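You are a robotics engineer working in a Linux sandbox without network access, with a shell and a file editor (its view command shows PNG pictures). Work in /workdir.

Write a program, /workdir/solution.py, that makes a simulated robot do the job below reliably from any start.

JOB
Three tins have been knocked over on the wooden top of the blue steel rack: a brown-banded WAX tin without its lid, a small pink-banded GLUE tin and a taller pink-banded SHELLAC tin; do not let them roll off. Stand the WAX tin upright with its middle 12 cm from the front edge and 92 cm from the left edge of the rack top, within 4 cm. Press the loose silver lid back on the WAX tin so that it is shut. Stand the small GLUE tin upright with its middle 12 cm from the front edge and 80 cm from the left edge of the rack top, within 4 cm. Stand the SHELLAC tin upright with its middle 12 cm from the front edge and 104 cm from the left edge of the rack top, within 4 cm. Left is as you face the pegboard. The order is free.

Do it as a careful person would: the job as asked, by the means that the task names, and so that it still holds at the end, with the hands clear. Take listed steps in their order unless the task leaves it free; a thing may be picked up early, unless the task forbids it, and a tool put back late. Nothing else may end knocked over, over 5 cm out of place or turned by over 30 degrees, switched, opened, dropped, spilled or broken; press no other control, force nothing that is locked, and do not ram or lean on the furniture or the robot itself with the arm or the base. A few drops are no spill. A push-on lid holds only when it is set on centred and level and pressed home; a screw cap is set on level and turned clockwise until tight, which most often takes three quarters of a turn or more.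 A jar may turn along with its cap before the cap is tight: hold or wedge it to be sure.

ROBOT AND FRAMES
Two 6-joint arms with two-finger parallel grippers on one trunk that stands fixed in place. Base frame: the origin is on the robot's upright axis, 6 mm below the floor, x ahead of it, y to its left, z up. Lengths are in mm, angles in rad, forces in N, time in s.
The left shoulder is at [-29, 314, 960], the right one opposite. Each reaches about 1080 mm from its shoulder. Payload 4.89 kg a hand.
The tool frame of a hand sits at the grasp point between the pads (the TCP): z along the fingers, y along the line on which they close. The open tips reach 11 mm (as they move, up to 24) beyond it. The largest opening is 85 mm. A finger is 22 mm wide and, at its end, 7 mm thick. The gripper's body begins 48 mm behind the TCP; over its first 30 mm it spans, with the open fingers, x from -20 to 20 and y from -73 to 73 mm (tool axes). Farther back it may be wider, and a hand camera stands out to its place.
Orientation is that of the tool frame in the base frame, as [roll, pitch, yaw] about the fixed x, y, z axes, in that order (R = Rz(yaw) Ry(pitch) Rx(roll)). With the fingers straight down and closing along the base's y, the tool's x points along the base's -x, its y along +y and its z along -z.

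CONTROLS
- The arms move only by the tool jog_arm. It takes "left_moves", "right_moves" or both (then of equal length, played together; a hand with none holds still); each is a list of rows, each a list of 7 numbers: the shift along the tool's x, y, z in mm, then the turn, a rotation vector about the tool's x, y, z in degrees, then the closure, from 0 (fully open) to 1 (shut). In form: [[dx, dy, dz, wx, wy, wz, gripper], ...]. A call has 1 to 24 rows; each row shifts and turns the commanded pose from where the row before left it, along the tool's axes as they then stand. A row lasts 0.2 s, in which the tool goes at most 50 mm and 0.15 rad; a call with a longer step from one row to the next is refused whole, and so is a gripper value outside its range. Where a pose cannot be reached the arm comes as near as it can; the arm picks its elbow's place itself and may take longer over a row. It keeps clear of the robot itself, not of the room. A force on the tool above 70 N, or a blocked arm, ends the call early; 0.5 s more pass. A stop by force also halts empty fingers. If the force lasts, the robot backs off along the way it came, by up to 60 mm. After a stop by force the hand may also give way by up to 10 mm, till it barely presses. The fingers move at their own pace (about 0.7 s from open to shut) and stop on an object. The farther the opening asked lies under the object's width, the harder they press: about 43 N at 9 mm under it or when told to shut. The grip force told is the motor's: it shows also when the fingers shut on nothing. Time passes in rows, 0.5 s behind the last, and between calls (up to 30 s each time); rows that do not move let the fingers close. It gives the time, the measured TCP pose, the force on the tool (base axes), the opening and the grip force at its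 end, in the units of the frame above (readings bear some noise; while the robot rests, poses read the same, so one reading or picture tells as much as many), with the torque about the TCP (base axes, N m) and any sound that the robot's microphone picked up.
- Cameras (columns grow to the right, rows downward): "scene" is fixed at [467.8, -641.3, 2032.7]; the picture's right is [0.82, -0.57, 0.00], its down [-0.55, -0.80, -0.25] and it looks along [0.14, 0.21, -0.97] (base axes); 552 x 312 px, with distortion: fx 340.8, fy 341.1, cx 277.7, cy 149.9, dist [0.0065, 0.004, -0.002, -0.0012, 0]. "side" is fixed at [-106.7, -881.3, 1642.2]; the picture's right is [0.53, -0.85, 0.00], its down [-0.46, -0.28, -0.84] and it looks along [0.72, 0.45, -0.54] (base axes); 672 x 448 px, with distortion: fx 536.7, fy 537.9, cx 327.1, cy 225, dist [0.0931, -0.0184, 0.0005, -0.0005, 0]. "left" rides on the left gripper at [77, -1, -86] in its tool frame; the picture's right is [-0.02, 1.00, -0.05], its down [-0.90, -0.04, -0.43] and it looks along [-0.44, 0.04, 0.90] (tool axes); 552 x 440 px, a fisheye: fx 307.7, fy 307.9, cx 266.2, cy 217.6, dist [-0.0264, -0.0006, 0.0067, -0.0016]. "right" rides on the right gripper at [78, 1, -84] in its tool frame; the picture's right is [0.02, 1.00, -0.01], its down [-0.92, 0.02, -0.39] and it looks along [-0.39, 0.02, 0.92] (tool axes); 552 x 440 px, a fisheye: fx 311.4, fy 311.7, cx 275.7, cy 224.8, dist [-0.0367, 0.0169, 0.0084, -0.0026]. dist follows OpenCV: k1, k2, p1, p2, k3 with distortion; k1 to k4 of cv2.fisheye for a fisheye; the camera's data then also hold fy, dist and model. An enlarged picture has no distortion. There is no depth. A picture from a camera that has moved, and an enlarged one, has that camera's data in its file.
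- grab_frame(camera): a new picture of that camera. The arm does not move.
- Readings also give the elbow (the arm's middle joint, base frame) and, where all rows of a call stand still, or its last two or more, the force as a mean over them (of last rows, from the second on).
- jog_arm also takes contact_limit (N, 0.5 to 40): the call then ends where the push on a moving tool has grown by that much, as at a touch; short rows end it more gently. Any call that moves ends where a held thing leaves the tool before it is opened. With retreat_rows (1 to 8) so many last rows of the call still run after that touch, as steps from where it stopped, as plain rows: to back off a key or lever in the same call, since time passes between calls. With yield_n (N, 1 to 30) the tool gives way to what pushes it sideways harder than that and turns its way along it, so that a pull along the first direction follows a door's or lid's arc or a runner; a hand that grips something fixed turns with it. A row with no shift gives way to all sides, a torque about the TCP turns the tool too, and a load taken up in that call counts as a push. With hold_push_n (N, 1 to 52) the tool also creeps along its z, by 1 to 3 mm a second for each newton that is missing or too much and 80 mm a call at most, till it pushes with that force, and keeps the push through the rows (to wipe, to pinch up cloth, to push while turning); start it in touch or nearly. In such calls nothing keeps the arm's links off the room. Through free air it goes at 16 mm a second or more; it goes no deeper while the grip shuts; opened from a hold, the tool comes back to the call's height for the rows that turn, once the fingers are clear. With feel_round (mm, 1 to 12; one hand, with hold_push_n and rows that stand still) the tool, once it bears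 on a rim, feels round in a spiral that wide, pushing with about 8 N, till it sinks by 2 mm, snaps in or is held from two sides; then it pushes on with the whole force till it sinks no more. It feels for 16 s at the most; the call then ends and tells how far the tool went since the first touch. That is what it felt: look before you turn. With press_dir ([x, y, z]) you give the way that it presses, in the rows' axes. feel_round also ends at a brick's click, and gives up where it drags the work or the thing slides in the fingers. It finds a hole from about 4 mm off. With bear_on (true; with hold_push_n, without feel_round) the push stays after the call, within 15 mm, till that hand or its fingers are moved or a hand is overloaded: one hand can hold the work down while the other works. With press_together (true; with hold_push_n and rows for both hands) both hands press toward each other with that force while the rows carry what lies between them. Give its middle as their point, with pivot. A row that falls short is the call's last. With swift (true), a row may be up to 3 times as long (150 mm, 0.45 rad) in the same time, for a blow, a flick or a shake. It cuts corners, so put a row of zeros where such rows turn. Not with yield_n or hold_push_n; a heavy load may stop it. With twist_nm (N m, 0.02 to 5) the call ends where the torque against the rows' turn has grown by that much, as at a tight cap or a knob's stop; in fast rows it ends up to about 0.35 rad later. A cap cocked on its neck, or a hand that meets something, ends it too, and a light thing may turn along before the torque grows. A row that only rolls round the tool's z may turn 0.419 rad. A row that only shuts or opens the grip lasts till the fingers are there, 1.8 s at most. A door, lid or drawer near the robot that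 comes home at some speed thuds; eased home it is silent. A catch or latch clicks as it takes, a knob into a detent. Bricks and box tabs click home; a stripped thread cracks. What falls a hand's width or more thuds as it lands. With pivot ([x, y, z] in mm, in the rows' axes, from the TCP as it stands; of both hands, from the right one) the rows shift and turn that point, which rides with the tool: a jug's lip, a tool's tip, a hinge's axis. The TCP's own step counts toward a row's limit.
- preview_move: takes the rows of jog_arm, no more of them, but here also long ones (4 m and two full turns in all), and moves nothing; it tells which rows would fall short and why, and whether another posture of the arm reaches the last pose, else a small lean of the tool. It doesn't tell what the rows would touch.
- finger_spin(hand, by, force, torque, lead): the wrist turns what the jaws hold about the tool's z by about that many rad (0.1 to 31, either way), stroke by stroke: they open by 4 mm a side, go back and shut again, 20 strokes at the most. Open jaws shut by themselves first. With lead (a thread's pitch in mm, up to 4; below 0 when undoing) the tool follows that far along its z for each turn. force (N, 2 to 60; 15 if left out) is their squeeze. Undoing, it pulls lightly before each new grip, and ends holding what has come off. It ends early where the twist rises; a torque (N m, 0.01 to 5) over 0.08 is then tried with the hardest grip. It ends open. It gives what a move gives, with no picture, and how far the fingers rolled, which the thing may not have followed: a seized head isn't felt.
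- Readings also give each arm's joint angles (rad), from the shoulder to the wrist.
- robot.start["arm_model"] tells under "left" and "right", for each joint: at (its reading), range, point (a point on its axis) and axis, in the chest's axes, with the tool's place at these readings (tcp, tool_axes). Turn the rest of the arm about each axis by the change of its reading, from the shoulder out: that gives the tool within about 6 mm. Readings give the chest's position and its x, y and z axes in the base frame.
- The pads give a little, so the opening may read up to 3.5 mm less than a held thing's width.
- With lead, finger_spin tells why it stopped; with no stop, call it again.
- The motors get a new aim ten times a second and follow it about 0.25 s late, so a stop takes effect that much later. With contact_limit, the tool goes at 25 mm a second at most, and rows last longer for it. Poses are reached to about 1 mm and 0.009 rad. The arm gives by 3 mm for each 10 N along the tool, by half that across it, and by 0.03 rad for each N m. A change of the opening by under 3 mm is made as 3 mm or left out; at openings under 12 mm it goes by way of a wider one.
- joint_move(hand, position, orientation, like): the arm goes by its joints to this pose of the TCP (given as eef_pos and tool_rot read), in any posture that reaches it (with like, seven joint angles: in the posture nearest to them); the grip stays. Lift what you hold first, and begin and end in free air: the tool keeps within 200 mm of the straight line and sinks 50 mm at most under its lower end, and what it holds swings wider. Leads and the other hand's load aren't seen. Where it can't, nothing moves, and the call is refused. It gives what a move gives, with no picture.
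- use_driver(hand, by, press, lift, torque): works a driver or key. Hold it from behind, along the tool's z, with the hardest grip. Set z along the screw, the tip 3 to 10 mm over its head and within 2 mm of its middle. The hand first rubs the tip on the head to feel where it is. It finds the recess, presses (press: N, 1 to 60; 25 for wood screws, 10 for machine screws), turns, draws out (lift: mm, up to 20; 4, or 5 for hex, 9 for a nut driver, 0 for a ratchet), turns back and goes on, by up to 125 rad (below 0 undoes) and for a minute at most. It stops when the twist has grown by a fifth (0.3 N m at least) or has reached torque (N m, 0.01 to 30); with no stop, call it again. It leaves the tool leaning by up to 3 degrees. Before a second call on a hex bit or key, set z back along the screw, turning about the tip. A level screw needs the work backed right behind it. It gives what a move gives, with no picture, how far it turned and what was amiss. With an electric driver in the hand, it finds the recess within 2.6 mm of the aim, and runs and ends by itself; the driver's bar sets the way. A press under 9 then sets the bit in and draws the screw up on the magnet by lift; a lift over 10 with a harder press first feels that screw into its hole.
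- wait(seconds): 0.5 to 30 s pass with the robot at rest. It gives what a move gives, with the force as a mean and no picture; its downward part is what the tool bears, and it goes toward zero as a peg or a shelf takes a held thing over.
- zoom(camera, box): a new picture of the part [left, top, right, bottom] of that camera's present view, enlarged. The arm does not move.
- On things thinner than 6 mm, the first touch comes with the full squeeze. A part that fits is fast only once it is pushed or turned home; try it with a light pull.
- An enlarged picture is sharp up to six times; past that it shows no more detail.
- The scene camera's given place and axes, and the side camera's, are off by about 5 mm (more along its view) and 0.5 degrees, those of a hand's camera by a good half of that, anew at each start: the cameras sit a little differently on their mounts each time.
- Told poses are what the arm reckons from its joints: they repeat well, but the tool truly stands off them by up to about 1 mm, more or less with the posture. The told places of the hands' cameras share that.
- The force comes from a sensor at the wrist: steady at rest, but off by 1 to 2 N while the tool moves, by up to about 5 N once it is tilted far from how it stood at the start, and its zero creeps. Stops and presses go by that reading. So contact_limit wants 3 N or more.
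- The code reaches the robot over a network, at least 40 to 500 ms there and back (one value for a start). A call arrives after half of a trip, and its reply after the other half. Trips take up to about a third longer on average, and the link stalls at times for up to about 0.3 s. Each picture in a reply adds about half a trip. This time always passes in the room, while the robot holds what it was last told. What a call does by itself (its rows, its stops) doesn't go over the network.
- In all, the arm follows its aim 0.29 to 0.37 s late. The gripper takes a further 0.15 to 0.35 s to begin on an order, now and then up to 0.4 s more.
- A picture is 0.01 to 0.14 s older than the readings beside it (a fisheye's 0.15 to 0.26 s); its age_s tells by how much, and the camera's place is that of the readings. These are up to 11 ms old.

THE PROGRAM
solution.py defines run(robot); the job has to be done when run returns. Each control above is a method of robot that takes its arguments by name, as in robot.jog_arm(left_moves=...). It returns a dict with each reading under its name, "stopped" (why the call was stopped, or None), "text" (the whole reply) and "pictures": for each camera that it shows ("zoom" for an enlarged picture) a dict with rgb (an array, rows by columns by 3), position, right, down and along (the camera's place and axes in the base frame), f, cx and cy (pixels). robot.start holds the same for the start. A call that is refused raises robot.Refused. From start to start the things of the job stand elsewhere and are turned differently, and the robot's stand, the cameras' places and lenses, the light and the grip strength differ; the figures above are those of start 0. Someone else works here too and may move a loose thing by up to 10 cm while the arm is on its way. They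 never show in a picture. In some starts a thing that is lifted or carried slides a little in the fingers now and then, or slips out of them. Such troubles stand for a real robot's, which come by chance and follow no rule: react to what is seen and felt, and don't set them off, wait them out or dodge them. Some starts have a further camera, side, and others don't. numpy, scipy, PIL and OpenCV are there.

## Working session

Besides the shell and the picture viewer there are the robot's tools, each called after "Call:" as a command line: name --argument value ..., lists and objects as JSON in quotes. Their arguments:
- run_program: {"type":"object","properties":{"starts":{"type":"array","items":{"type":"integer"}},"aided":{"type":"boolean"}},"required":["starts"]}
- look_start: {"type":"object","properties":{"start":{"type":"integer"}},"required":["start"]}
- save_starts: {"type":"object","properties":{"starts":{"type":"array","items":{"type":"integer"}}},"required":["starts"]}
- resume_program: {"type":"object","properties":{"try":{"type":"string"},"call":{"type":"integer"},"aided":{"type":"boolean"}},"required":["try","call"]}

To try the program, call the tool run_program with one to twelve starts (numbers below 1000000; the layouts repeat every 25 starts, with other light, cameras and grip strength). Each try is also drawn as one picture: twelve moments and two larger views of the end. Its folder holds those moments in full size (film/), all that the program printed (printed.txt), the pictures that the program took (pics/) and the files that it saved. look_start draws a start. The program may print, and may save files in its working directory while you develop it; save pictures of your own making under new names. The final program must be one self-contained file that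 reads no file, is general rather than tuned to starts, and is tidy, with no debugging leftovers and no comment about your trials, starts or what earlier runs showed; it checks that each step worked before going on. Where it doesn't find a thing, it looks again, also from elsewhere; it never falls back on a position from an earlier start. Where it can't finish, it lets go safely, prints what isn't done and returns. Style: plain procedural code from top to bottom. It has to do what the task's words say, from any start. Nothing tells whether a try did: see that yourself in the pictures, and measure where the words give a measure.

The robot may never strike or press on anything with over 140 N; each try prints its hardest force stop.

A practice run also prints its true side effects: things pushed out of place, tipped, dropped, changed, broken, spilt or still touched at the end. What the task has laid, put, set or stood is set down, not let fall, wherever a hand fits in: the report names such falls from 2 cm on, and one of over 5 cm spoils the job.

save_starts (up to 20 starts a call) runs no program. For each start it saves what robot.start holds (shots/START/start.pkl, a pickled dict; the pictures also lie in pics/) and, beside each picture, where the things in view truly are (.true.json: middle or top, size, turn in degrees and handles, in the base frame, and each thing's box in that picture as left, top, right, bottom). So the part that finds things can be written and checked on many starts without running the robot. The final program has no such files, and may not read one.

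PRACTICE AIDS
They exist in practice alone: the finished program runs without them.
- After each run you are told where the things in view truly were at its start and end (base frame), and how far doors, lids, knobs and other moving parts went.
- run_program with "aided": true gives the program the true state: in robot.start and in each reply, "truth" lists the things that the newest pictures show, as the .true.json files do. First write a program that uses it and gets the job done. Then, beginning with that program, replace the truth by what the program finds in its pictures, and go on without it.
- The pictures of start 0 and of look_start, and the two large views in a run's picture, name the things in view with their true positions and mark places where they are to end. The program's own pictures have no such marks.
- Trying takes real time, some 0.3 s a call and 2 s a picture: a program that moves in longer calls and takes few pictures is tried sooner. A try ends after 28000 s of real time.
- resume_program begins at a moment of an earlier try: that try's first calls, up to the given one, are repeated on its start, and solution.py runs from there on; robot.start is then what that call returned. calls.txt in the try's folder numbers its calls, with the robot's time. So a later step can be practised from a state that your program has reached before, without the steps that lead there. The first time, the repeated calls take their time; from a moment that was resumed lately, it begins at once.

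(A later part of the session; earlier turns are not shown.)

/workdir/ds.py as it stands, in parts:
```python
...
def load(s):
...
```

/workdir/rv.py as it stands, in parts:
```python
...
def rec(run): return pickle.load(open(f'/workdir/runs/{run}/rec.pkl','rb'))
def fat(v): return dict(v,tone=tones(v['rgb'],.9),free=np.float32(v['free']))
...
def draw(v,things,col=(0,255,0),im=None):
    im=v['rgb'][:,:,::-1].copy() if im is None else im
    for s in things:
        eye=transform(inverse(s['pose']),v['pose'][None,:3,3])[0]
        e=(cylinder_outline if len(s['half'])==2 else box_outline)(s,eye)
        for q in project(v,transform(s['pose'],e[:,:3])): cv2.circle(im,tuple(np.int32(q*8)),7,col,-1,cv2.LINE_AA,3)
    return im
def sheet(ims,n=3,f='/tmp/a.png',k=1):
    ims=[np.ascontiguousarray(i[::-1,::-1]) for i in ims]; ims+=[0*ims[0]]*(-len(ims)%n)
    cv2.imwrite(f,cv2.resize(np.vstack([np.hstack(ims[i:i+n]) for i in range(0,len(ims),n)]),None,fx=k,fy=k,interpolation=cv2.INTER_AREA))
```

```bash
cd /workdir && export OMP_NUM_THREADS=1 OPENBLAS_NUM_THREADS=1; for s in 105 118 120 100 113 114; do echo "== $s"; grep -n -A14 "MOVE lid" runs/012_start$s/log.txt | cut -c1-170 | grep -v "confirm lid" | head -42; done
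```

```text
== 105
18:[106s #50] MOVE lid right cost 121 lean 30 z16 85.0 [858  46  13] -> [919 120 131]
21-[127s #60]   shut 67.2 28.5 [0.2, 0.6, -0.2]
22-[131s #62]   in hand lid True 1.00 x1 [ 0.4 -0.1 -0.8] 1.7° err [-0.3  0.6 -1.9] tilt 1.9/1
23-[131s #63]   in hand lid True 1.00 x1 [ 0.  -0.   0.1] 0.7° err [ 0.4 -0.1 -1.8] tilt 2.6/1
24-[131s #63]   confirm wax False 0.00 moved [0. 0. 0.] err [ 0.2 -0.5  0.8] tilt 0.0/0
25-[131s #63]   FAILED centre_lid
26-[135s #65]   in hand lid True 1.00 x1 [ 0.   0.2 -0.7] 0.2° err [ 0.3  0.5 -2.6] tilt 0.4/3
27-[142s #67]   lowered 39.4 of 47.6 67.2
29-[147s #71]   => False
30-[173s #85] SURVEY wax[922 118  64]0.81 glue[802 118  45]0.77 shel[1158  109   62]0.76 lid[860  46   9]0.78 c c c cart[573 134  45]0.77 rack 0.93
31:[173s #85] MOVE lid left cost 99 lean 15 z15 85.0 [860  46   9] -> [922 118 133]
34-[206s #96]   shut 66.0 28.6 [-0.7, -0.7, 0.6]
35-[210s #98]   in hand lid True 0.82 x1 [0.9 0.2 0.7] 8.0° err [ 0.3  1.3 -1.2] tilt 7.9/0
36-[212s #100]   in hand lid True 0.76 x1 [0.6 0.2 1. ] 2.3° err [-0.3  2.1 -0.7] tilt 2.3/8
37-[212s #101]   in hand lid True 0.97 x1 [-1.8 -0.2 -0.3] 6.1° err [-0.4  0.3 -1.1] tilt 8.4/8
38-[212s #101]   confirm wax True 0.75 moved [-3.1  1.5  0. ] err [-0.7 -0.5  3.2] tilt 0.0/0
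39-[214s #103]   in hand lid True 0.96 x1 [ 0.1 -0.   0.3] 0.2° err [-0.1  0.4 -1.1] tilt 0.2/0
40-[214s #103]   confirm wax True 0.87 moved [ 0.5  0.5 -0.3] err [-0.2  0.   2.9] tilt 0.0/0
41-[216s #105]   in hand lid True 0.98 x1 [ 0.1 -0.   0.1] 0.2° err [-0.5  0.   0. ] tilt 0.3/0
42-[216s #105]   confirm wax True 0.82 moved [-0.2 -0.2  0.3] err [-0.4 -0.2  3.2] tilt 0.0/0
43-[220s #107]   lowered 22.0 of 28.0 66.0
44-[220s #108]   HEARD jog_arm snap
45-[220s #108]   press 22 [-6.4, -1.8, 20.4] [856.6, 139.7, 948.2] 66.0
== 118
18:[155s #64] MOVE lid left cost 94 lean 15 z15 85.0 [854  46  13] -> [920 118 132]
21-[177s #74]   shut 65.9 30.7 [0.2, 0.1, -0.5]
22-[181s #76]   in hand lid True 0.90 x1 [ 0.   0.4 -1. ] 8.2° err [-0.   1.9 -2.5] tilt 7.9/0
23-[184s #78]   in hand lid True 0.87 x1 [ 0.  -0.3 -0.6] 0.2° err [ 0.8  2.  -2.5] tilt 0.3/8
24-[184s #79]   in hand lid True 0.85 x1 [ 0.1 -0.4 -0.1] 0.3° err [ 1.2  2.  -2.6] tilt 0.6/8
25-[184s #79]   confirm wax True 0.67 moved [-1.4  1.3 -0. ] err [-0.3  2.  -1.1] tilt 0.0/0
26-[186s #81]   in hand lid True 0.92 x1 [-0.8 -0.1 -1.9] 3.0° err [ 1.3  1.1 -3.8] tilt 3.2/8
27-[186s #81]   confirm wax False 0.00 moved [0. 0. 0.] err [-0.3  2.  -1.1] tilt 0.0/0
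28-[186s #81]   FAILED centre_lid
29-[191s #83]   in hand lid True 0.97 x1 [-0.2  0.3 -1. ] 1.8° err [ 0.4  1.3 -5.7] tilt 1.8/11
30-[197s #85]   lowered 33.4 of 46.1 65.6
32-[203s #89]   => False
--
34:[228s #103] MOVE lid left cost 91 lean 15 z15 85.0 [856  40  13] -> [918 113 137]
37-[265s #114]   shut 66.6 30.4 [0.4, -0.4, -0.3]
38-[269s #116]   in hand lid True 0.92 x1 [ 0.1  0.2 -1.2] 8.0° err [ 0.7  1.4 -2. ] tilt 7.8/0
39-[272s #118]   in hand lid True 0.83 x1 [-0.3  0.1 -1.3] 2.7° err [ 0.1  1.5 -3.4] tilt 2.8/8
40-[272s #119]   in hand lid True 0.90 x1 [-0.5 -0.3 -2. ] 3.6° err [ 0.4  0.9 -5.4] tilt 6.4/8
41-[272s #119]   confirm wax True 0.75 moved [-0.9  1.9 -0. ] err [-0.9 -1.9  4.7] tilt 0.0/0
42-[274s #121]   in hand lid True 0.97 x1 [-0.  -0.2 -0.4] 0.1° err [ 0.7  2.  -5.3] tilt 0.2/15
43-[274s #121]   confirm wax False 0.00 moved [0. 0. 0.] err [-0.9 -1.9  4.7] tilt 0.0/0
44-[274s #121]   FAILED centre_lid
45-[278s #123]   in hand lid True 0.94 x1 [ 0.   0.2 -0.4] 0.2° err [-0.2  1.2 -5.9] tilt 0.2/14
46-[285s #125]   lowered 32.7 of 47.8 65.6
48-[291s #129]   => False
--
50:[318s #143] MOVE lid left cost 91 lean 15 z15 85.0 [856  33  13] -> [918 115 135]
53-[352s #153]   shut 67.2 30.3 [0.3, 0.2, -0.5]
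54-[356s #155]   in hand lid True 0.90 x1 [ 0.6  0.3 -0.8] 7.8° err [ 0.8  1.6 -2.3] tilt 7.7/1
55-[359s #157]   in hand lid True 0.90 x1 [-0.6 -0.4 -2.3] 4.3° err [ 0.3  1.2 -4.5] tilt 4.4/8
56-[362s #159]   in hand lid True 1.00 x1 [-0.3 -0.  -1.1] 2.2° err [ 1.2  1.1 -5.5] tilt 2.1/12
57-[362s #160]   in hand lid True 1.00 x1 [-0.1 -0.  -0.4] 1.4° err [ 1.2  1.  -5.8] tilt 3.5/12
58-[362s #160]   confirm wax False 0.00 moved [0. 0. 0.] err [-0.9 -2.4  2.2] tilt 0.0/0
59-[362s #160]   FAILED centre_lid
60-[366s #162]   in hand lid True 0.92 x1 [ 0.   0.1 -0.5] 0.2° err [-0.1  0.8 -6.4] tilt 0.2/16
61-[373s #164]   lowered 34.6 of 48.3 66.9
63-[378s #168]   => False
64-[406s #182] SURVEY glue[644  22  32]L-840.91 wax[920 115  66]0.78 shel[1190  159   66]0.76 lid[858  25  12]0.87 c c c cart[594 142  42]0.87 rack 0.88
65:[406s #182] MOVE lid left cost 93 lean 15 z15 85.0 [858  25  12] -> [920 115 135]
68-[440s #192]   shut 67.5 30.4 [0.2, 0.4, -0.3]
69-[444s #194]   in hand lid True 0.90 x1 [ 0.7  0.3 -0.5] 7.7° err [ 0.6  1.3 -2.4] tilt 7.4/1
70-[447s #196]   in hand lid True 0.96 x1 [-0.8 -0.2 -2.2] 3.8° err [ 0.3  1.5 -4.2] tilt 4.0/8
== 120
18:[106s #50] MOVE lid right cost 130 lean 30 z16 85.0 [855  48   9] -> [918 120 132]
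21-[124s #59]   shut 67.3 33.7 [-0.8, -0.5, -0.1]
22-[127s #61]   in hand lid True 1.00 x1 [-0.1 -0.  -1.2] 1.0° err [ 0.4  0.5 -1.9] tilt 0.8/0
23-[127s #62]   in hand lid True 1.00 x1 [-0.1 -0.  -0.2] 0.8° err [ 0.4  0.4 -2.1] tilt 1.6/0
24-[127s #62]   confirm wax False 0.00 moved [0. 0. 0.] err [-0.9  1.   0.3] tilt 0.0/0
25-[127s #62]   FAILED centre_lid
26-[132s #64]   in hand lid True 1.00 x1 [ 0.  -0.1  0.3] 1.6° err [-0.   1.  -1.4] tilt 1.1/1
27-[138s #66]   lowered 36.6 of 45.7 67.3
29-[144s #70]   => False
30-[170s #84] SURVEY wax[922 119  63]0.90 shel[1191  142   66]0.86 glue[802 119  45]0.86 lid[857  47   9]0.95 c c c cart[562 104  44]0.87 rack 0.93
31:[170s #84] MOVE lid left cost 98 lean 15 z15 85.0 [857  47   9] -> [922 119 133]
34-[204s #94]   shut 67.3 33.5 [0.4, -0.3, 2.6]
35-[207s #96]   in hand lid True 0.83 x1 [0.8 0.2 0.6] 6.3° err [ 0.2  1.9 -1.1] tilt 6.0/1
36-[210s #98]   in hand lid True 0.98 x2 [-1.1 -0.   0.2] 6.2° err [-0.   1.  -1.3] tilt 6.0/7
37-[212s #100]   in hand lid True 0.83 x1 [ 1.1  0.  -0.3] 6.0° err [-0.3  1.4 -2.1] tilt 6.0/0
38-[215s #102]   in hand lid True 0.92 x2 [-1.3 -0.1 -4.4] 13.0° err [-0.5  0.5 -6. ] tilt 13.1/6
39-[215s #103]   in hand lid True 0.87 x1 [ 0.1  0.  -0. ] 0.3° err [-0.5  0.6 -6.1] tilt 12.8/6
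40-[215s #103]   confirm wax True 0.75 moved [-2.7  1.4  0. ] err [-0.1  0.5  1.6] tilt 0.0/0
41-[217s #105]   in hand lid True 0.95 x1 [-0.  -0.2 -0.1] 3.3° err [-0.   2.  -5.6] tilt 3.4/19
42-[217s #105]   confirm wax False 0.00 moved [0. 0. 0.] err [-0.1  0.5  1.6] tilt 0.0/0
43-[217s #105]   FAILED centre_lid
44-[221s #107]   in hand lid True 1.00 x1 [0.  0.1 0.6] 2.7° err [-0.6  2.  -4.8] tilt 2.5/16
45-[227s #109]   lowered 31.4 of 44.5 67.3
--
49:[258s #127] MOVE lid left cost 98 lean 15 z15 85.0 [860  47   9] -> [920 119 133]
52-[293s #138]   shut 65.9 33.8 [-0.4, 0.5, 1.3]
53-[297s #140]   in hand lid True 1.00 x1 [0.3 0.1 0.4] 0.5° err [-0.3  1.2 -0.5] tilt 0.9/1
54-[297s #141]   in hand lid True 0.98 x1 [-0.  0. -0.] 0.1° err [-0.3  1.2 -0.5] tilt 0.8/1
55-[297s #141]   confirm wax True 0.87 moved [-1.3  1.6  0.4] err [0.1 1.4 2.2] tilt 0.0/0
56-[298s #143]   in hand lid True 1.00 x1 [-0.1  0.1 -0.3] 0.3° err [-0.3  0.6 -1.2] tilt 0.3/0
57-[298s #143]   confirm wax True 0.83 moved [-0.2 -0.1  0.7] err [-0.2  1.3  2.9] tilt 0.0/0
58-[303s #145]   lowered 21.7 of 28.0 65.9
59-[303s #146]   HEARD jog_arm snap
60-[303s #146]   press 22 [-5.5, -1.8, 22.2] [809.1, 200.9, 959.2] 65.9
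61-[306s #147]   press 2 [1.1, -1.0, 0.2] [809.0, 201.1, 959.3] 65.9
62-[314s #151]   confirm wax True 1.00 moved [-0.1  0.6 -1.1] err [-0.3  1.8  1.9] tilt 0.0/0
63-[314s #151]   => True
== 100
42:[319s #136] MOVE lid right cost 70 lean 0 z12 85.0 [852  48   9] -> [918 119 132]
45-[352s #146]   shut 68.0 35.5 [-0.2, 1.0, 0.2]
46-[356s #148]   in hand lid True 0.91 x1 [ 0.9 -0.1  0.6] 0.2° err [-0.1  0.4 -1.5] tilt 0.2/0
47-[356s #149]   in hand lid True 0.90 x1 [ 0. -0.  0.] 0.0° err [-0.1  0.4 -1.5] tilt 0.2/0
48-[356s #149]   confirm wax True 0.85 moved [ 1.6  0.6 -2.1] err [ 0.4  0.7 -1.2] tilt 0.0/0
49-[358s #151]   in hand lid True 0.91 x1 [-0.   0.1  0. ] 0.1° err [ 0.2 -0.1 -1.2] tilt 0.4/1
50-[358s #151]   confirm wax True 0.87 moved [ 0.2  0.1 -1.3] err [ 0.7  0.8 -2.5] tilt 0.0/0
51-[363s #153]   lowered 18.5 of 28.0 68.0
52-[363s #154]   HEARD jog_arm snap
53-[363s #154]   press 22 [-5.5, 1.5, 20.2] [670.6, -508.9, 961.6] 68.0
54-[366s #155]   press 2 [-0.3, 0.5, 1.9] [670.7, -508.9, 961.6] 68.0
55-[375s #159]   confirm wax True 0.88 moved [-0.   0.1  1. ] err [ 0.6  0.9 -1.4] tilt 0.0/0
56-[375s #159]   => True
== 113
36:[254s #110] MOVE lid right cost 67 lean 0 z12 85.0 [853  47  11] -> [921 120 132]
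39-[276s #120]   shut 68.0 31.0 [0.4, 0.0, 0.0]
40-[280s #122]   in hand lid True 0.98 x1 [ 0.  -0.1 -0.1] 0.2° err [-0.5 -0.3 -1.6] tilt 0.1/0
41-[280s #123]   in hand lid True 0.98 x1 [0.1 0.  0.1] 0.1° err [ 0.5 -0.3 -1.5] tilt 0.1/0
42-[280s #123]   confirm wax True 0.84 moved [-1.4 -1.5 -0.2] err [-0.3 -0.1 -0.6] tilt 0.0/0
43-[282s #125]   in hand lid True 0.98 x1 [0.  0.  0.1] 0.0° err [-0.4  0.3 -1.5] tilt 0.1/0
44-[282s #125]   confirm wax True 0.85 moved [-0.   0.3 -0.1] err [-0.3  0.3 -0.8] tilt 0.0/0
45-[287s #127]   lowered 18.9 of 28.0 68.0
46-[287s #128]   HEARD jog_arm snap
47-[287s #128]   press 22 [-3.7, 1.1, 21.4] [649.3, -568.8, 952.4] 68.0
48-[290s #129]   press 2 [-0.1, -0.2, 2.9] [649.4, -568.8, 952.4] 68.0
49-[299s #133]   confirm wax True 0.91 moved [ 0.4 -0.1 -1.2] err [ 0.1  0.2 -1.9] tilt 0.0/0
50-[299s #133]   => True
== 114
18:[107s #50] MOVE lid right cost 61 lean 0 z12 85.0 [852  47  14] -> [920 121 135]
21-[130s #60]   shut 67.6 31.6 [0.0, 0.0, 1.4]
22-[134s #62]   in hand lid True 0.82 x1 [-0.4 -0.1  1.8] 0.1° err [-0.4 -0.  -1.7] tilt 0.3/1
23-[134s #63]   in hand lid True 0.86 x1 [0. 0. 0.] 0.0° err [-0.5 -0.  -1.6] tilt 0.3/1
24-[134s #63]   confirm wax True 0.88 moved [-1.7 -0.8 -0.5] err [-0.7 -0.3 -0.8] tilt 0.0/0
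25-[136s #65]   in hand lid True 0.94 x1 [0.1 0.1 0.3] 0.1° err [-0.8  0.6 -1.2] tilt 0.2/1
26-[136s #65]   confirm wax True 0.86 moved [ 0.6  0.1 -0.3] err [-0.  -0.2 -1.1] tilt 0.0/0
27-[137s #67]   in hand lid True 0.94 x1 [-0.1 -0.  -0.1] 0.0° err [-0.4  0.8 -1.3] tilt 0.3/0
28-[137s #67]   confirm wax True 0.86 moved [-0.  -0.1 -0.2] err [-0.1 -0.2 -1.3] tilt 0.0/0
29-[142s #69]   lowered 19.4 of 28.0 67.6
30-[142s #70]   HEARD jog_arm snap
31-[142s #70]   press 22 [-3.5, 1.2, 21.6] [659.6, -482.7, 959.4] 67.6
32-[144s #71]   press 2 [0.0, 0.1, 2.7] [659.6, -482.7, 959.4] 67.6
```

```bash
cd /workdir && export OMP_NUM_THREADS=1 OPENBLAS_NUM_THREADS=1; cat > /tmp/v.py <<'E'
import sys; sys.path.insert(0,'/workdir')
from rv import *
R=rec('012_start102')
ims=[]
for r in R['inhand']:
    if r['move']['name']=='lid' and r['view']['n'] in (98,100,103):
        v=fat(r['view']); job=r['job']
        ims.append(draw(v,[]))
R=rec('012_start114')
for r in R['inhand']:
    if r['move']['name']=='lid':
        ims.append(draw(fat(r['view']),[])); break
sheet(ims,2,k=1.3)
E
python /tmp/v.py
```

```text
(no output)
```

View /tmp/a.png

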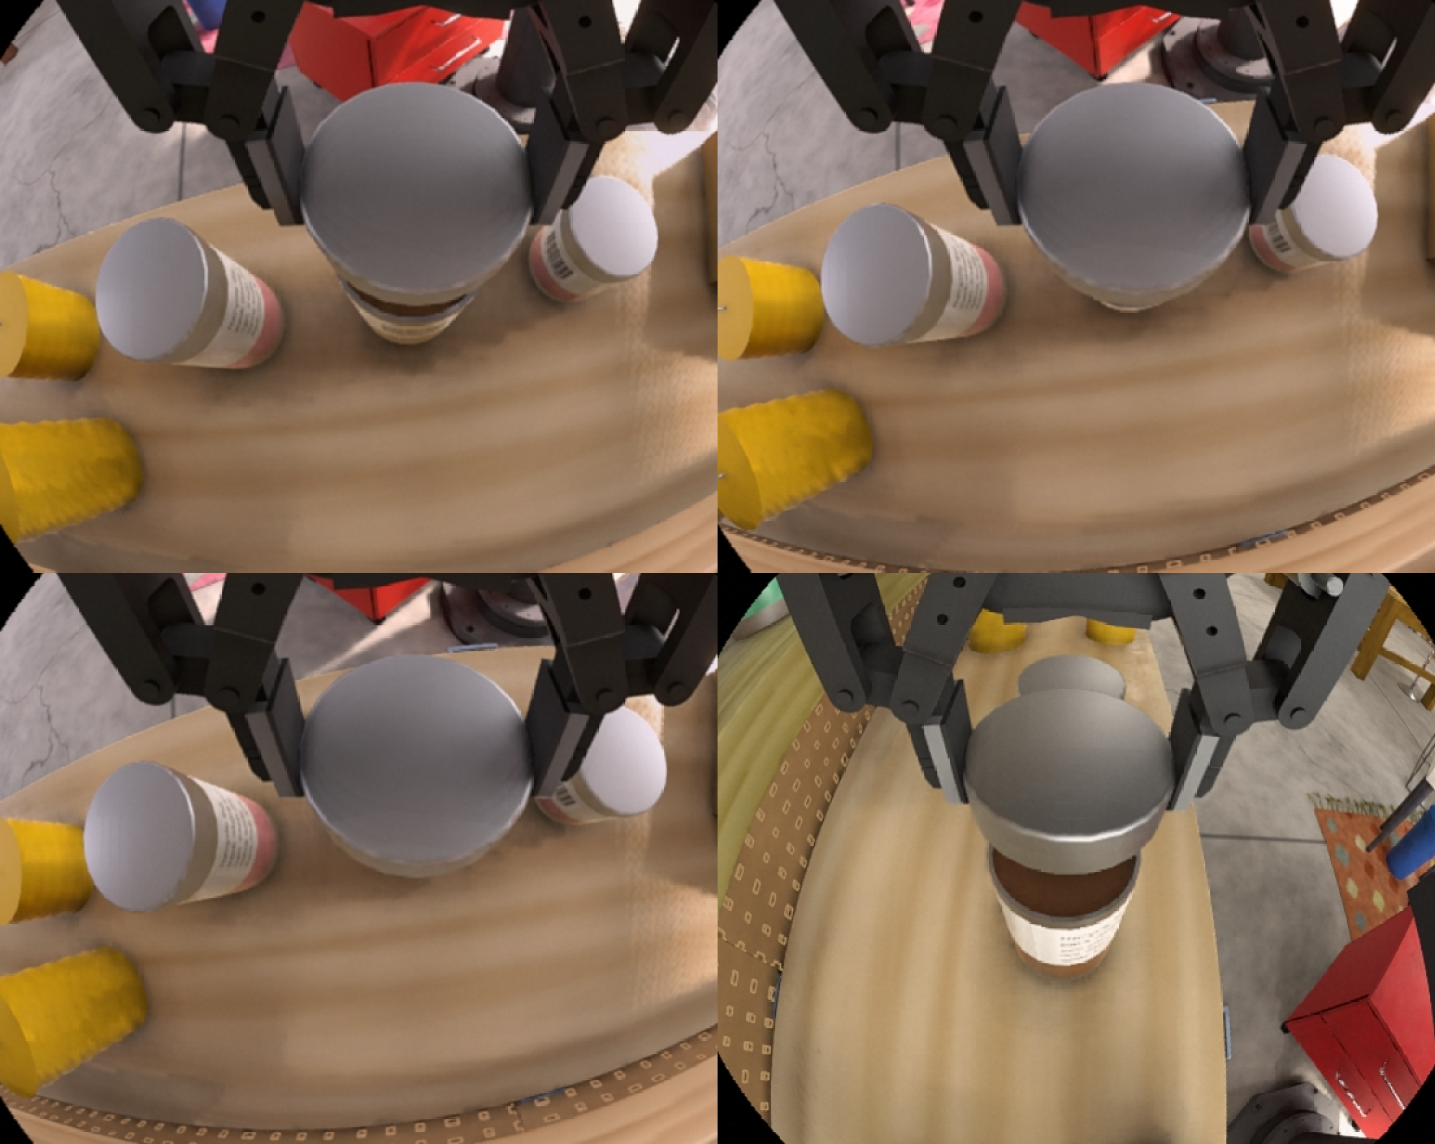

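```bash
cd /workdir && for s in 118 119; do echo "== $s"; head -18 runs/012_start$s/log.txt | cut -c1-190; done; echo; grep SURVEY runs/012_start118/log.txt | cut -c1-150; echo == 100; head -41 runs/012_start100/log.txt | cut -c1-170
```

```text
== 118
[27s #15] SURVEY glue[646  23  27]L-850.83 wax[660 166 147]0.79 shel[1189  163   64]0.74 lid[853  46  13]0.81 c c c cart[591 142  42]0.87 rack 0.88
[27s #15] MOVE wax left cost 47 lean 60 z8 85.0 [660 166 147] -> [920 120  60]
[53s #20]   confirm wax True 0.90 moved [-3.2  1.   0.3] err [-0.4  1.6 -0. ] tilt 0.0/0
[55s #22]   confirm wax True 0.98 moved [0.3 0.2 0.4] err [-0.1  1.8  0.4] tilt 0.0/0
[65s #26]   shut 66.6 30.3 [-4.6, -2.8, 1.0]
[65s #27]   STOPPED stopped in row 13 (left hand): the held thing left the tool; the commanded pose is now the measured one 17.6
[68s #27]   FAILED carry
[75s #30]   => False
[104s #45] SURVEY glue[645  21  32]L-840.88 wax[755 142  66]0.82 shel[1190  158   68]0.75 lid[854  46  13]0.86 c c c cart[594 143  42]0.92 rack 0.88
[104s #45] MOVE wax left cost 57 lean 30 z32 85.0 [755 142  66] -> [920 120  60]
[128s #50]   confirm wax True 0.88 moved [-1.   3.3 -4.9] err [ 0.4 -0.1 -1.9] tilt 0.0/0
[130s #52]   confirm wax True 0.90 moved [0.4 0.6 0.8] err [ 0.9  0.5 -1.2] tilt 0.0/0
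[140s #56]   shut 66.6 31.0 [-2.0, 0.3, -0.2]
[143s #58]   in hand wax True 0.76 x1 [-0.7  0.1  2.1] 1.1° err [ 0.5  0.7 -0. ] tilt 1.0/1
[150s #60]   lowered 32.6 of 45.5 66.6
[155s #64]   confirm wax True 0.92 moved [ 0.8 -0.3 -1.5] err [ 1.1  0.8 -1.1] tilt 0.0/0
[155s #64]   => True
[155s #64] MOVE lid left cost 94 lean 15 z15 85.0 [854  46  13] -> [920 118 132]
== 119
[27s #15] SURVEY glue[687  18  32]L-30.93 shel[1338  108   65]0.83 wax[723 191  35]L-00.92 lid[851  47  10]0.91 c c c cart[542 154  47]0.91 rack 0.92
[27s #15] MOVE shellac right cost 51 lean 60 z3 85.0 [1338  108   65] -> [1040  120   62]
[50s #18]   confirm shellac True 0.92 moved [ 1.5  1.7 -1.8] err [2.1 0.8 0. ] tilt 0.0/0
[52s #20]   confirm shellac True 0.96 moved [-0.9 -0.2  1.1] err [1.2 0.6 1.1] tilt 0.0/0
[62s #24]   shut 64.8 30.8 [-2.2, -0.1, 3.8]
[66s #26]   in hand shellac True 0.97 x1 [-2.5  0.3  0.4] 0.3° err [0.1 0.6 2. ] tilt 0.4/0
[73s #28]   lowered 32.9 of 46.1 64.8
[78s #32]   confirm shellac True 0.97 moved [ 1.   0.6 -1. ] err [1.1 1.  1.1] tilt 0.0/0
[78s #32]   => True
[78s #32] MOVE wax right cost 134 lean 60 z8 85.0 [723 191  35]L-0 -> [920 120  60]
[89s #35]   confirm wax True 0.94 moved [-1.3  2.5 -0.7] err [ 0.1  1.5 -0.7] tilt 90.0/90
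[92s #37]   confirm wax True 0.91 moved [ 0.3 -0.4  0.2] err [ 0.4  1.1 -0.5] tilt 90.0/90
[102s #41]   shut 65.2 30.5 [4.1, -1.9, 3.3]
[102s #42]   STOPPED stopped in row 13 (right hand): the held thing left the tool; the commanded pose is now the measured one 0.0
[105s #42]   FAILED carry
[111s #45]   => False
[136s #59] SURVEY shel[1038  117   65]0.87 wax[812 285  35]L10.85 glue[687  18  31]L-30.89 lid[852  48  10]0.99 c c c cart[542 155  46]0.90 rack 0.92
[136s #59] MOVE glue right cost 68 lean 60 z6 85.0 [687  18  31]L-3 -> [800 120  42]

[27s #15] SURVEY glue[646  23  27]L-850.83 wax[660 166 147]0.79 shel[1189  163   64]0.74 lid[853  46  13]0.81 c c c cart[591 142  42]0.87 rack 0.88
[104s #45] SURVEY glue[645  21  32]L-840.88 wax[755 142  66]0.82 shel[1190  158   68]0.75 lid[854  46  13]0.86 c c c cart[594 143  42]0.92 rack 0.88
[228s #103] SURVEY glue[644  21  33]L-850.88 wax[918 113  68]0.81 shel[1189  158   68]0.76 lid[856  40  13]0.90 c c c cart[593 141  43]0.91 rack 0.88
[318s #143] SURVEY glue[646  23  28]L-850.81 wax[918 115  65]0.79 shel[1189  162   65]0.75 lid[856  33  13]0.83 c c c cart[593 142  42]0.80 rack 0.88
[406s #182] SURVEY glue[644  22  32]L-840.91 wax[920 115  66]0.78 shel[1190  159   66]0.76 lid[858  25  12]0.87 c c c cart[594 142  42]0.87 rack 0.88
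[490s #221] SURVEY glue[644  21  33]L-850.91 wax[918 113  68]0.82 shel[1188  160   66]0.69 lid[856  18  13]0.91 c c c cart[593 141  43]0.90 rack 0.88
[580s #262] SURVEY glue[645  21  31]L-850.77 wax[918 114  66]0.78 shel[1189  162   66]0.74 lid[856  15  14]0.82 c c c cart[593 141  43]0.81 rack 0.88
[666s #301] SURVEY glue[645  22  31]L-850.80 wax[920 115  66]0.77 shel[1189  159   67]0.77 lid[857  13  12]0.84 c c c cart[593 141  43]0.85 rack 0.88
[751s #340] SURVEY glue[643  21  33]L-850.90 wax[918 113  67]0.84 shel[1189  161   66]0.71 lid[857  13  12]0.93 c c c cart[593 141  43]0.90 rack 0.88
[840s #379] SURVEY glue[645  21  31]L-850.74 wax[918 114  66]0.79 shel[1189  162   65]0.74 lid[856  12  13]0.84 c c c cart[594 142  42]0.75 rack 0.88
[928s #418] SURVEY glue[644  21  31]L-840.86 wax[920 115  66]0.81 shel[1190  159   67]0.76 lid[857  13  12]0.90 c c c cart[593 141  43]0.89 rack 0.88
[1013s #457] SURVEY glue[643  21  34]L-840.91 wax[918 113  68]0.83 shel[1188  160   67]0.70 lid[857  11  14]0.92 c c c cart[593 141  43]0.89 rack 0.88
== 100
[26s #15] SURVEY shel[1223  109   33]L1800.95 glue[655  79 131]0.88 wax[656 165 149]0.87 lid[852  48  10]0.92 c c c cart[588 127  43]0.88 rack 0.88
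[26s #15] MOVE glue right cost 52 lean 45 z9 85.0 [655  79 131] -> [800 120  42]
[51s #19]   confirm glue True 0.97 moved [0.8 1.1 0.4] err [0.2 0.5 0.4] tilt 0.0/0
[53s #21]   confirm glue True 0.97 moved [-0.3 -0.  -0.5] err [-0.2  0.4 -0.1] tilt 0.0/0
[63s #25]   shut 60.8 35.8 [0.1, 0.7, -0.1]
[63s #26]   STOPPED stopped in row 9 (right hand): the held thing left the tool; the commanded pose is now the measured one 60.5
[66s #26]   FAILED carry
[77s #29]   lowered 77.3 of 101.0 59.6
[83s #33]   confirm glue False 0.99 moved [0. 0. 0.] err [ 5.9 -9.2 12.7] tilt 0.0/0
[83s #33]   => False
[110s #47] SURVEY shel[1224  108   33]L1790.96 wax[677 163 150]0.90 glue[725 108  45]0.85 lid[852  48  10]0.93 c c c cart[589 127  43]0.90 rack 0.88
[110s #47] MOVE wax right cost 54 lean 60 z8 85.0 [677 163 150] -> [920 120  60]
[134s #51]   confirm wax True 0.97 moved [ 1.8  2.1 -2.1] err [ 0.2  1.8 -1.1] tilt 0.0/0
[136s #53]   confirm wax True 0.96 moved [ 0.3 -0.1  0.7] err [ 0.5  1.7 -0.4] tilt 0.0/0
[147s #57]   shut 66.8 35.8 [1.7, 5.1, 0.1]
[151s #59]   in hand wax True 1.00 x1 [-1.8 -0.   1.6] 0.0° err [-0.6 -0.1  0.8] tilt 0.1/0
[158s #61]   lowered 34.8 of 47.0 66.8
[164s #65]   confirm wax True 0.97 moved [ 1.4  0.7 -0.9] err [1.  0.9 0. ] tilt 0.0/0
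[164s #65]   => True
[164s #65] MOVE shellac right cost 56 lean 60 z3 85.0 [1224  108   33]L179 -> [1040  120   62]
[177s #69]   confirm shellac True 0.97 moved [ 1.   0.2 -1. ] err [ 0.3  0.7 -2.8] tilt 90.0/90
[179s #71]   confirm shellac True 0.88 moved [ 1.1 -0.3  0.5] err [ 1.4  0.4 -2.3] tilt 90.0/90
[189s #75]   shut 66.8 35.5 [-0.4, 2.2, 0.6]
[194s #77]   in hand shellac True 1.00 x1 [ 1.6  0.  -0.8] 1.2° err [-0.6 -0.3 -1.2] tilt 1.1/1
[201s #79]   lowered 34.3 of 44.7 66.1
[206s #83]   confirm shellac True 0.92 moved [-1.3  1.3 -0.9] err [-2.2  1.6 -1.4] tilt 0.0/0
[206s #83]   => True
[206s #83] MOVE glue right cost 57 lean 0 z6 85.0 [725 108  45] -> [800 120  42]
[214s #86]   confirm glue True 0.93 moved [ 0.3  1.4 -2.2] err [-0.8 -0.  -1.6] tilt 0.0/0
[216s #88]   confirm glue True 0.91 moved [ 0.2 -0.   0.3] err [-0.6 -0.1 -1.4] tilt 0.0/0
[226s #92]   shut 68.8 32.7 [1.0, -0.2, 1.4]
[233s #95]   FAILED pick_up
[233s #95]   => False
[256s #109] SURVEY shel[1038  122   63]0.91 wax[918 119  62]0.88 glue[725 109  43]0.86 lid[852  49   9]0.91 c c c cart[589 128  43]0.93 rack 0.88
[256s #109] MOVE glue right cost 65 lean 0 z6 85.0 [725 109  43] -> [800 120  42]
[278s #113]   confirm glue True 0.96 moved [ 1.6  0.3 -0. ] err [ 0.2 -0.  -1. ] tilt 0.0/0
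[280s #115]   confirm glue True 0.96 moved [-1.1 -0.2 -0.8] err [-0.8 -0.2 -1.8] tilt 0.0/0
[290s #119]   shut 70.0 31.4 [0.6, 0.6, 0.2]
[296s #122]   FAILED pick_up
[296s #122]   => False
[319s #136] SURVEY shel[1038  122   64]0.92 wax[918 119  62]0.88 glue[725 109  44]0.85 lid[852  48   9]0.95 c c c cart[588 127  43]0.90 rack 0.88
```

```bash
cd /workdir && echo == 113; head -24 runs/012_start113/log.txt | cut -c1-170; echo; tail -n +19 runs/012_start119/log.txt | cut -c1-170 | head -30
```

```text
== 113
[26s #15] SURVEY shel[1245  131   35]L1630.95 wax[727 155  35]L-00.87 glue[685  69  30]L20.94 lid[853  46  10]0.88 c c c cart[549 117  43]0.76 rack 0.96
[26s #15] MOVE wax right cost 70 lean 45 z32 85.0 [727 155  35]L-0 -> [920 120  60]
[48s #19]   confirm wax True 0.88 moved [-1.8  3.3 -0.4] err [-0.6  0.4 -1.2] tilt 90.0/90
[50s #21]   confirm wax True 0.81 moved [ 0.6 -0.7  0.3] err [ 0.  -0.3 -0.9] tilt 90.0/90
[60s #25]   shut 65.0 31.0 [3.4, -1.2, -1.0]
[60s #25]   FAILED carry
[61s #26]   lowered 0.0 of 13.1 65.0
[67s #30]   confirm wax False 0.30 moved [0. 0. 0.] err [ 1.3 -0.7  1.5] tilt 0.0/90
[67s #30]   => False
[95s #45] SURVEY shel[1244  131   35]L1620.91 wax[728 155  34]L00.88 glue[685  68  31]L10.88 lid[853  47  11]0.89 c c c cart[549 118  43]0.85 rack 0.96
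[95s #45] MOVE wax right cost 71 lean 45 z32 85.0 [728 155  34]L0 -> [920 120  60]
[117s #49]   confirm wax True 0.85 moved [-1.8  3.3 -0.9] err [-0.4  0.4 -1.5] tilt 90.0/90
[119s #51]   confirm wax True 0.80 moved [ 0.5 -1.1  0.4] err [ 0.1 -0.7 -1.2] tilt 90.0/90
[129s #55]   shut 65.0 31.0 [2.7, -1.4, -1.2]
[129s #55]   FAILED carry
[131s #56]   lowered 0.0 of 9.2 65.0
[136s #60]   confirm wax False 0.25 moved [0. 0. 0.] err [-0.6  0.3 -2.2] tilt 0.0/90
[136s #60]   => False
[164s #75] SURVEY shel[1245  132   35]L1630.93 wax[727 157  33]L10.88 glue[685  70  31]L20.96 lid[853  47  11]0.88 c c c cart[549 120  43]0.80 rack 0.96
[164s #75] MOVE shellac right cost 73 lean 60 z3 85.0 [1245  132   35]L163 -> [1040  120   62]
[181s #78]   confirm shellac True 0.98 moved [-0.5  0.  -2.1] err [-0.1  0.1 -2.8] tilt 90.0/90
[184s #80]   confirm shellac True 0.94 moved [ 1.9 -0.1  0.8] err [ 1.7 -0.  -2. ] tilt 90.0/90
[194s #84]   shut 65.7 30.6 [-1.1, 0.0, 1.5]
[199s #86]   in hand shellac True 0.99 x1 [-0.   0.3  0.2] 1.0° err [-1.2  0.1 -0.9] tilt 0.9/1

[154s #62]   confirm glue True 0.78 moved [-4.3 -0.1 -1.8] err [-2.6 -1.  -2.3] tilt 90.0/90
[156s #64]   confirm glue True 0.74 moved [1.2 1.  0.3] err [-1.4  0.1 -1.9] tilt 90.0/90
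[166s #68]   shut 59.2 31.0 [3.1, -1.2, 2.0]
[173s #71]   in hand glue True 1.00 x1 [-0.7 -0.2 -4.3] 2.0° err [ 0.   0.1 -0.1] tilt 2.0/4
[179s #73]   lowered 26.9 of 39.6 58.8
[184s #77]   confirm glue True 0.89 moved [ 2.2  3.2 -2.9] err [ 1.7  2.  -0.9] tilt 0.0/0
[184s #77]   => True
[184s #77] NO PLAN ['wax', 'lid']
[212s #92] SURVEY shel[1038  117   65]0.84 wax[812 285  36]L20.85 glue[800 120  47]0.84 lid[851  48  10]0.91 c c c c cart[542 154  48]0.89 rack 0.92
[212s #92] NO PLAN ['wax', 'lid']
[249s #106] SURVEY shel[1038  116   66]0.86 wax[812 284  36]L10.86 glue[800 120  45]0.87 lid[852  47  11]0.94 c c c cart[543 154  48]0.85 rack 0.92
[249s #106] NO PLAN ['wax', 'lid']
[287s #120] SURVEY shel[1038  117   65]0.89 wax[812 285  35]L10.85 glue[800 120  45]0.85 lid[852  48  10]0.99 c c c cart[542 154  47]0.93 rack 0.92
[287s #120] NO PLAN ['wax', 'lid']
```

```bash
cd /workdir && ls runs/012_start100 runs/012_start100/film; sed -n 24,34p runs/012_start100/calls.txt | cut -c1-400; cat dbg_plan.py; cat t_plan.py; ls dev
```

```text
runs/012_start100:
calls.txt
film
film.png
log.txt
pics
printed.txt
rec.pkl
solution.py

runs/012_start100/film:
00_0s.png
01_18s.png
02_53s.png
03_77s.png
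04_95s.png
05_134s.png
06_167s.png
07_214s.png
08_254s.png
09_305s.png
10_389s.png
11_455s.png
24 61.0 s jog_arm
25 63.1 s jog_arm
26 65.7 s jog_arm
27 71.4 s jog_arm
28 76.0 s jog_arm
29 77.3 s jog_arm
30 79.2 s jog_arm
31 81.7 s jog_arm
32 83.1 s jog_arm
33 83.3 s grab_frame
34 88.8 s jog_arm
from rv import *
from t_close import renew
def table(job,name):
    solid=job['things'][name]; starts=spun(solid['pose'][None],36); ends=spun(shift([*GOALS[name],solid['half'][1]])[None],18)
    for hand in HANDS:
        rows={}
        for H,c in zip(*ways_to_hold(name,solid)):
            k=(round(np.degrees(np.arccos(np.clip(-H[2,2],-1,1)))),int(np.sign(H[2,0].round(3)))); a=access_cost(job,hand,name,starts@H)[0].min(); b=access_cost(job,hand,name,ends@H)[0].min()
            if a<1e9: rows.setdefault(k,[]).append(f'{H[2,3]:.0f}:{c:.0f}+{a:.0f}+{b:.0f}')
        for k,r in rows.items(): print(hand,k,' '.join(r[:6]))
if __name__=='__main__':
    job=rec(sys.argv[1])['fails'][-1]; renew(job); print({n:np.int32(s['pose'][:3,3]).tolist() for n,s in job['things'].items()}); table(job,sys.argv[2])
from ds import *
import time,sys
from multiprocessing import Pool
def load_job(s):
    d=load(s); job=pickle.load(open(f'/tmp/job{s}.pkl','rb')); M=inverse(job['rack'])@d['rack']
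    M[2,3]=0
    for n in DIM: job['things'][n]=dict(appearance(n)[0],pose=M@true_pose(d,n))
    t=d['T']['wicks box']; h=np.array(t['size'])/2
    job['things']['carton']=box(M@make_pose(turn(Z,np.radians(t['ryaw'])),t['c']),-h,h,2)
    for h in HANDS: job['state']=state_of(h,job['rack']@rest_pose(job,h),job['state'])
    job.update({'failed grips':[],'shut':False}); return job
def where(P): return f"({P[0,3]:.0f},{P[1,3]:.0f}"+(')' if P[2,2]>.9 else f",L{np.degrees(np.arctan2(P[1,2],P[0,2])):.0f})" if P[2,2]>-.9 else ',INV)')
def desc(job,m):
    H=m['hold']; so=surroundings(job,m['name']); g=[clearance(job,m['hand'],(m[k]@H)[None],o,so)[0][0] for k,o in zip(('start','end'),m['openings'])]
    return f"{m['name'][0]}{m['hand'][0].upper()} c{m['cost']:.0f} a{np.degrees(np.arccos(-H[2,2])):.0f} z{H[2,3]:.0f} g{g[0]:.0f}"
def play(job):
    o=''
    for k in range(9):
        if not left_to_do(job): return True,o
        m=next_move(job)
        if not m: return False,o+' STUCK '+' '.join(n+where(job['things'][n]['pose']) for n in left_to_do(job))
        o+=desc(job,m)
        if free_path(job,m['hand'],backed_off(m['start']@m['hold'])) is None: o+=' NOPATH | '; job['failed grips'].append(m['start']@m['hold']); continue
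        n=m['name']; job['things'][n]['pose']=m['end']
        if n=='lid' and m['end'][2,3]>30:
            job['shut']=True; del job['things']['lid']; job['things']['wax']=dict(appearance('wax',True)[0],pose=shift(9.5*Z)@job['things']['wax']['pose'])
        elif n=='lid' or np.linalg.norm(m['end'][:2,3]-GOALS[n])>1: o+='>'+where(m['end'])
        o+=' | '
    return False,o+' LOOP'
def one(s):
    t0=time.time(); return f'{s:2d} '+play(load_job(s))[1]+f'{time.time()-t0:.0f}s'
if __name__=='__main__': print('\n'.join(Pool(2).map(one,[int(a) for a in sys.argv[1:]] or STARTS,1)))
collect.py
common.py
grip.py
lid1.py
lid2.py
rack0.py
rec.py
```

```bash
cd /workdir && cat > dev/peek.py <<'E'
def run(robot):
    s=robot.start
    print({k:v for k,v in s.items() if k in('stopped','right_opening','right_wrist_force','right_eef_pos','left_opening','heard')})
    for c in ('right',):
        r=robot.grab_frame(camera=c)
    print([(t['name'],t['centre'],t['tilt']) for t in r['truth'] if 'centre' in t and 'tin' in t['name']])
    r=robot.wait(seconds=1.5); print(r['right_opening'],r['right_finger_force'],r['right_wrist_force'])
E
cp dev/peek.py solution.py
```

```text
(no output)
```

Call:
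resume_program --try "012_start100" --call 26 --aided true

```text
start 100: the program ran to its end; ended at 68 s after 2 calls; force stops 0; side effects: tin is still touched; tin lid is still touched; picture: runs/013_start100/film.png
truly, at the start (base frame, mm): wax tin middle [715.0, -246.0, 969.0], turned -90.0 degrees; steel rack top top [730.0, -434.0, 821.0], turned -90.0 degrees; glue tin middle [630.0, -245.0, 945.0], turned -90.0 degrees; shellac tin middle [660.0, -822.0, 855.0], turned -94.0 degrees; glue tin lid middle [630.0, -245.0, 988.0], turned -90.0 degrees
truly, at the end (base frame, mm): wax tin middle [713.0, -267.0, 969.0], turned -93.0 degrees; steel rack top top [730.0, -434.0, 821.0], turned -90.0 degrees; glue tin middle [653.0, -317.0, 941.0], turned -100.0 degrees; shellac tin middle [660.0, -822.0, 855.0], turned -94.0 degrees; glue tin lid middle [648.0, -322.0, 983.0], turned -100.0 degrees; wicks box middle [678.0, -178.0, 865.0], turned -98.0 degrees; wax tin lid middle [600.0, -442.0, 831.0], turned -90.0 degrees; chalk paint tin middle [847.0, -347.0, 1085.0], turned -52.0 degrees; chalk paint tin middle [844.0, -242.0, 1085.0], turned -96.0 degrees; chalk paint tin lid middle [847.0, -347.0, 1147.0], turned -52.0 degrees; chalk paint tin middle [845.0, -473.0, 1085.0], turned 4.0 degrees; chalk paint tin lid middle [844.0, -242.0, 1147.0], turned -96.0 degrees; chalk paint tin middle [838.0, -139.0, 1085.0], turned -65.0 degrees; chalk paint tin lid middle [845.0, -473.0, 1147.0], turned 4.0 degrees; chalk paint tin lid middle [838.0, -139.0, 1147.0], turned -65.0 degrees; chalk paint tin middle [851.0, -34.0, 1085.0], turned -5.0 degrees
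{'stopped': 'stopped in row 9 (right hand): the held thing left the tool; the commanded pose is now the measured one', 'left_opening': 85.1, 'right_eef_pos': [646.7, -322.2, 963.4], 'right_wrist_force': [0.3, 0.9, -1.1], 'right_opening': 60.5}
[('wax tin', [713.0, -267.0, 969.0], 0), ('glue tin', [652.0, -316.0, 941.0], 10), ('shellac tin', [660.0, -822.0, 855.0], 90), ('glue tin lid', [648.0, -322.0, 983.0], 10), ('wax tin lid', [600.0, -442.0, 831.0], 0), ('chalk paint tin', [847.0, -347.0, 1085.0], 0), ('chalk paint tin', [844.0, -242.0, 1085.0], 0), ('chalk paint tin lid', [847.0, -347.0, 1147.0], 0), ('chalk paint tin', [845.0, -473.0, 1085.0], 0), ('chalk paint tin lid', [844.0, -242.0, 1147.0], 0), ('chalk paint tin', [838.0, -139.0, 1085.0], 0), ('chalk paint tin lid', [845.0, -473.0, 1147.0], 0), ('chalk paint tin lid', [838.0, -139.0, 1147.0], 0), ('chalk paint tin', [851.0, -34.0, 1085.0], 0)]
59.9 34.9 [0.5, 1.3, -1.0]
```

Call:
resume_program --try "012_start100" --call 92 --aided true

```text
start 100: the program ran to its end; ended at 220 s after 2 calls; force stops 2, the hardest at 131 N; side effects: tin tipped; the hand isn't clear of tin; picture: runs/014_start100/film.png
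truly, at the start (base frame, mm): wax tin middle [715.0, -246.0, 969.0], turned -90.0 degrees; steel rack top top [730.0, -434.0, 821.0], turned -90.0 degrees; glue tin middle [630.0, -245.0, 945.0], turned -90.0 degrees; shellac tin middle [660.0, -822.0, 855.0], turned -94.0 degrees; glue tin lid middle [630.0, -245.0, 988.0], turned -90.0 degrees
truly, at the end (base frame, mm): wax tin middle [659.0, -477.0, 881.0], turned -134.0 degrees; steel rack top top [730.0, -434.0, 821.0], turned -90.0 degrees; glue tin middle [645.0, -320.0, 852.0], turned -180.0 degrees; shellac tin middle [667.0, -821.0, 855.0], turned -1.0 degrees; shellac tin lid middle [668.0, -758.0, 855.0], turned -1.0 degrees; wax tin lid middle [597.0, -441.0, 831.0], turned -90.0 degrees; glue tin lid middle [646.0, -362.0, 852.0], turned -180.0 degrees; beeswax candle middle [660.0, -928.0, 865.0], turned -90.0 degrees; white pail bail middle [668.0, -723.0, 544.0], turned to -0.0 degrees (shut 0.0, open 236.0); beeswax candle middle [765.0, -941.0, 886.0], turned -56.0 degrees; chalk paint tin middle [853.0, -616.0, 1085.0], turned -78.0 degrees; chalk paint tin middle [842.0, -714.0, 1085.0], turned -33.0 degrees; white pail middle [730.0, -687.0, 511.0], turned -60.0 degrees; chalk paint tin middle [845.0, -473.0, 1085.0], turned 4.0 degrees; chalk paint tin middle [853.0, -795.0, 1085.0], turned -69.0 degrees; chalk paint tin lid middle [853.0, -616.0, 1147.0], turned -78.0 degrees
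truly, parts that move: white pail bail turns from 0 (shut) to 236 (open) degrees: -0 at the start, -0 to -0 on the way, -0 at the end
{'stopped': None, 'left_opening': 85.1, 'right_eef_pos': [543.7, -623.7, 841.7], 'right_wrist_force': [-0.8, 3.5, 3.7], 'right_opening': 0.0}
[('wax tin', [659.0, -477.0, 881.0], 0), ('glue tin', [645.0, -320.0, 852.0], 90), ('shellac tin', [667.0, -821.0, 855.0], 90), ('shellac tin lid', [668.0, -758.0, 855.0], 90), ('wax tin lid', [597.0, -441.0, 831.0], 0), ('glue tin lid', [646.0, -362.0, 852.0], 90), ('chalk paint tin', [853.0, -616.0, 1085.0], 0), ('chalk paint tin', [842.0, -714.0, 1085.0], 0), ('chalk paint tin', [845.0, -473.0, 1085.0], 0), ('chalk paint tin', [853.0, -795.0, 1085.0], 0), ('chalk paint tin lid', [853.0, -616.0, 1147.0], 0)]
0.0 29.4 [-0.7, 3.8, 3.5]
```

```bash
cd /workdir && export OMP_NUM_THREADS=1 OPENBLAS_NUM_THREADS=1; cat > /tmp/v.py <<'E'
import sys; sys.path.insert(0,'/workdir')
from rv import *
for run in sorted(glob.glob('/workdir/runs/01[0-2]_*/rec.pkl')):
    R=pickle.load(open(run,'rb'))
    vs=[v for s in R['surveys'] for v in s['views']]+[c['view'] for c in R['confirm']+R['inhand']]
    vs.sort(key=lambda v:v['n']); last={}; o=[]
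    for v in vs:
        for t in v['truth']:
            if t['name'] in('wax tin','glue tin','shellac tin','wax tin lid','wicks box'):
                c=np.array(t['centre'])
                if t['name'] in last and np.linalg.norm(c-last[t['name']][0])>4 and v['n']<70: o.append(f"{t['name']} #{last[t['name']][1]}-{v['n']} {np.int32(c-last[t['name']][0])}")
                last[t['name']]=(c,v['n'])
    print(run[14:27],'; '.join(o[:9]))
R=rec('012_start100')
ims=[draw(fat(c['view']),c['job']['things'].values()) for c in R['confirm'] if c['view']['n'] in (21,33,88)]
ims.append(cv2.imread(glob.glob('/workdir/runs/013_start100/pics/*right*.png')[-1]))
sheet(ims,2)
E
python /tmp/v.py; ls runs/013_start100/pics
```

```text
011_start0/re wax tin #21-27 [ -47 -261  -55]; wax tin #27-33 [  0  -1 -33]
011_start14/r shellac tin #21-27 [  9 253  33]; shellac tin #27-33 [  0  -1 -33]; shellac tin #33-37 [ 1 -8  4]; shellac tin #37-40 [ 5 12 -4]; wax tin #57-63 [ -18 -188   64]; glue tin #57-63 [-4  4  0]; wax tin #63-69 [  0   1 -37]
011_start2/re glue tin #21-27 [132 -77  33]; glue tin #27-33 [  1   1 -33]; shellac tin #39-45 [-66  79  36]; shellac tin #45-51 [  0  -1 -36]
011_start23/r glue tin #21-27 [ 128 -123  -60]; glue tin #27-33 [ -1   0 -33]; wax tin #56-62 [ 166 -273  -61]; wax tin #62-68 [ -1   0 -32]
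012_start100/ wax tin #21-33 [ -2 -21   0]; glue tin #21-33 [ 30 -70 -87]; wax tin #53-59 [ -43 -241  -53]; wax tin #59-65 [  0   0 -35]
012_start102/ shellac tin #22-28 [-69  79  32]; shellac tin #28-34 [  0  -1 -32]; wax tin #39-45 [  59 -226   32]; wax tin #45-51 [  0   0 -32]; glue tin #56-62 [129 -75  32]; glue tin #62-68 [  0   0 -32]
012_start105/ glue tin #21-27 [129 -74 -58]; glue tin #27-33 [  0   1 -35]; wax tin #38-44 [ 149 -217  -60]; wax tin #44-50 [  1   1 -32]; wax tin lid #56-62 [ 96   7 158]; wax tin lid #63-65 [ -96  -12 -118]
012_start113/ 
012_start114/ shellac tin #21-27 [  9 253  31]; shellac tin #27-33 [  0  -1 -31]; wax tin #38-44 [ -18 -189   55]; wax tin #44-50 [  1   1 -28]; wax tin lid #56-62 [ 70 -70 158]; wax tin lid #63-65 [  1   3 -16]
012_start118/ wax tin #22-34 [ 51 -84 -84]; wax tin #52-58 [  92 -139   33]; wax tin #58-64 [  0  -1 -33]
012_start119/ shellac tin #20-26 [ 32 298  33]; shellac tin #26-32 [  0   0 -33]; wax tin #37-48 [ 85 -95   0]
012_start120/ glue tin #21-27 [160 -62 -58]; glue tin #27-33 [  0   1 -33]; wax tin #38-44 [ 196 -196  -58]; wax tin #44-50 [  0   0 -32]; wax tin lid #55-61 [ 96  15 156]; wax tin lid #62-64 [ -96  -17 -120]
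036_right.json
036_right.png
```

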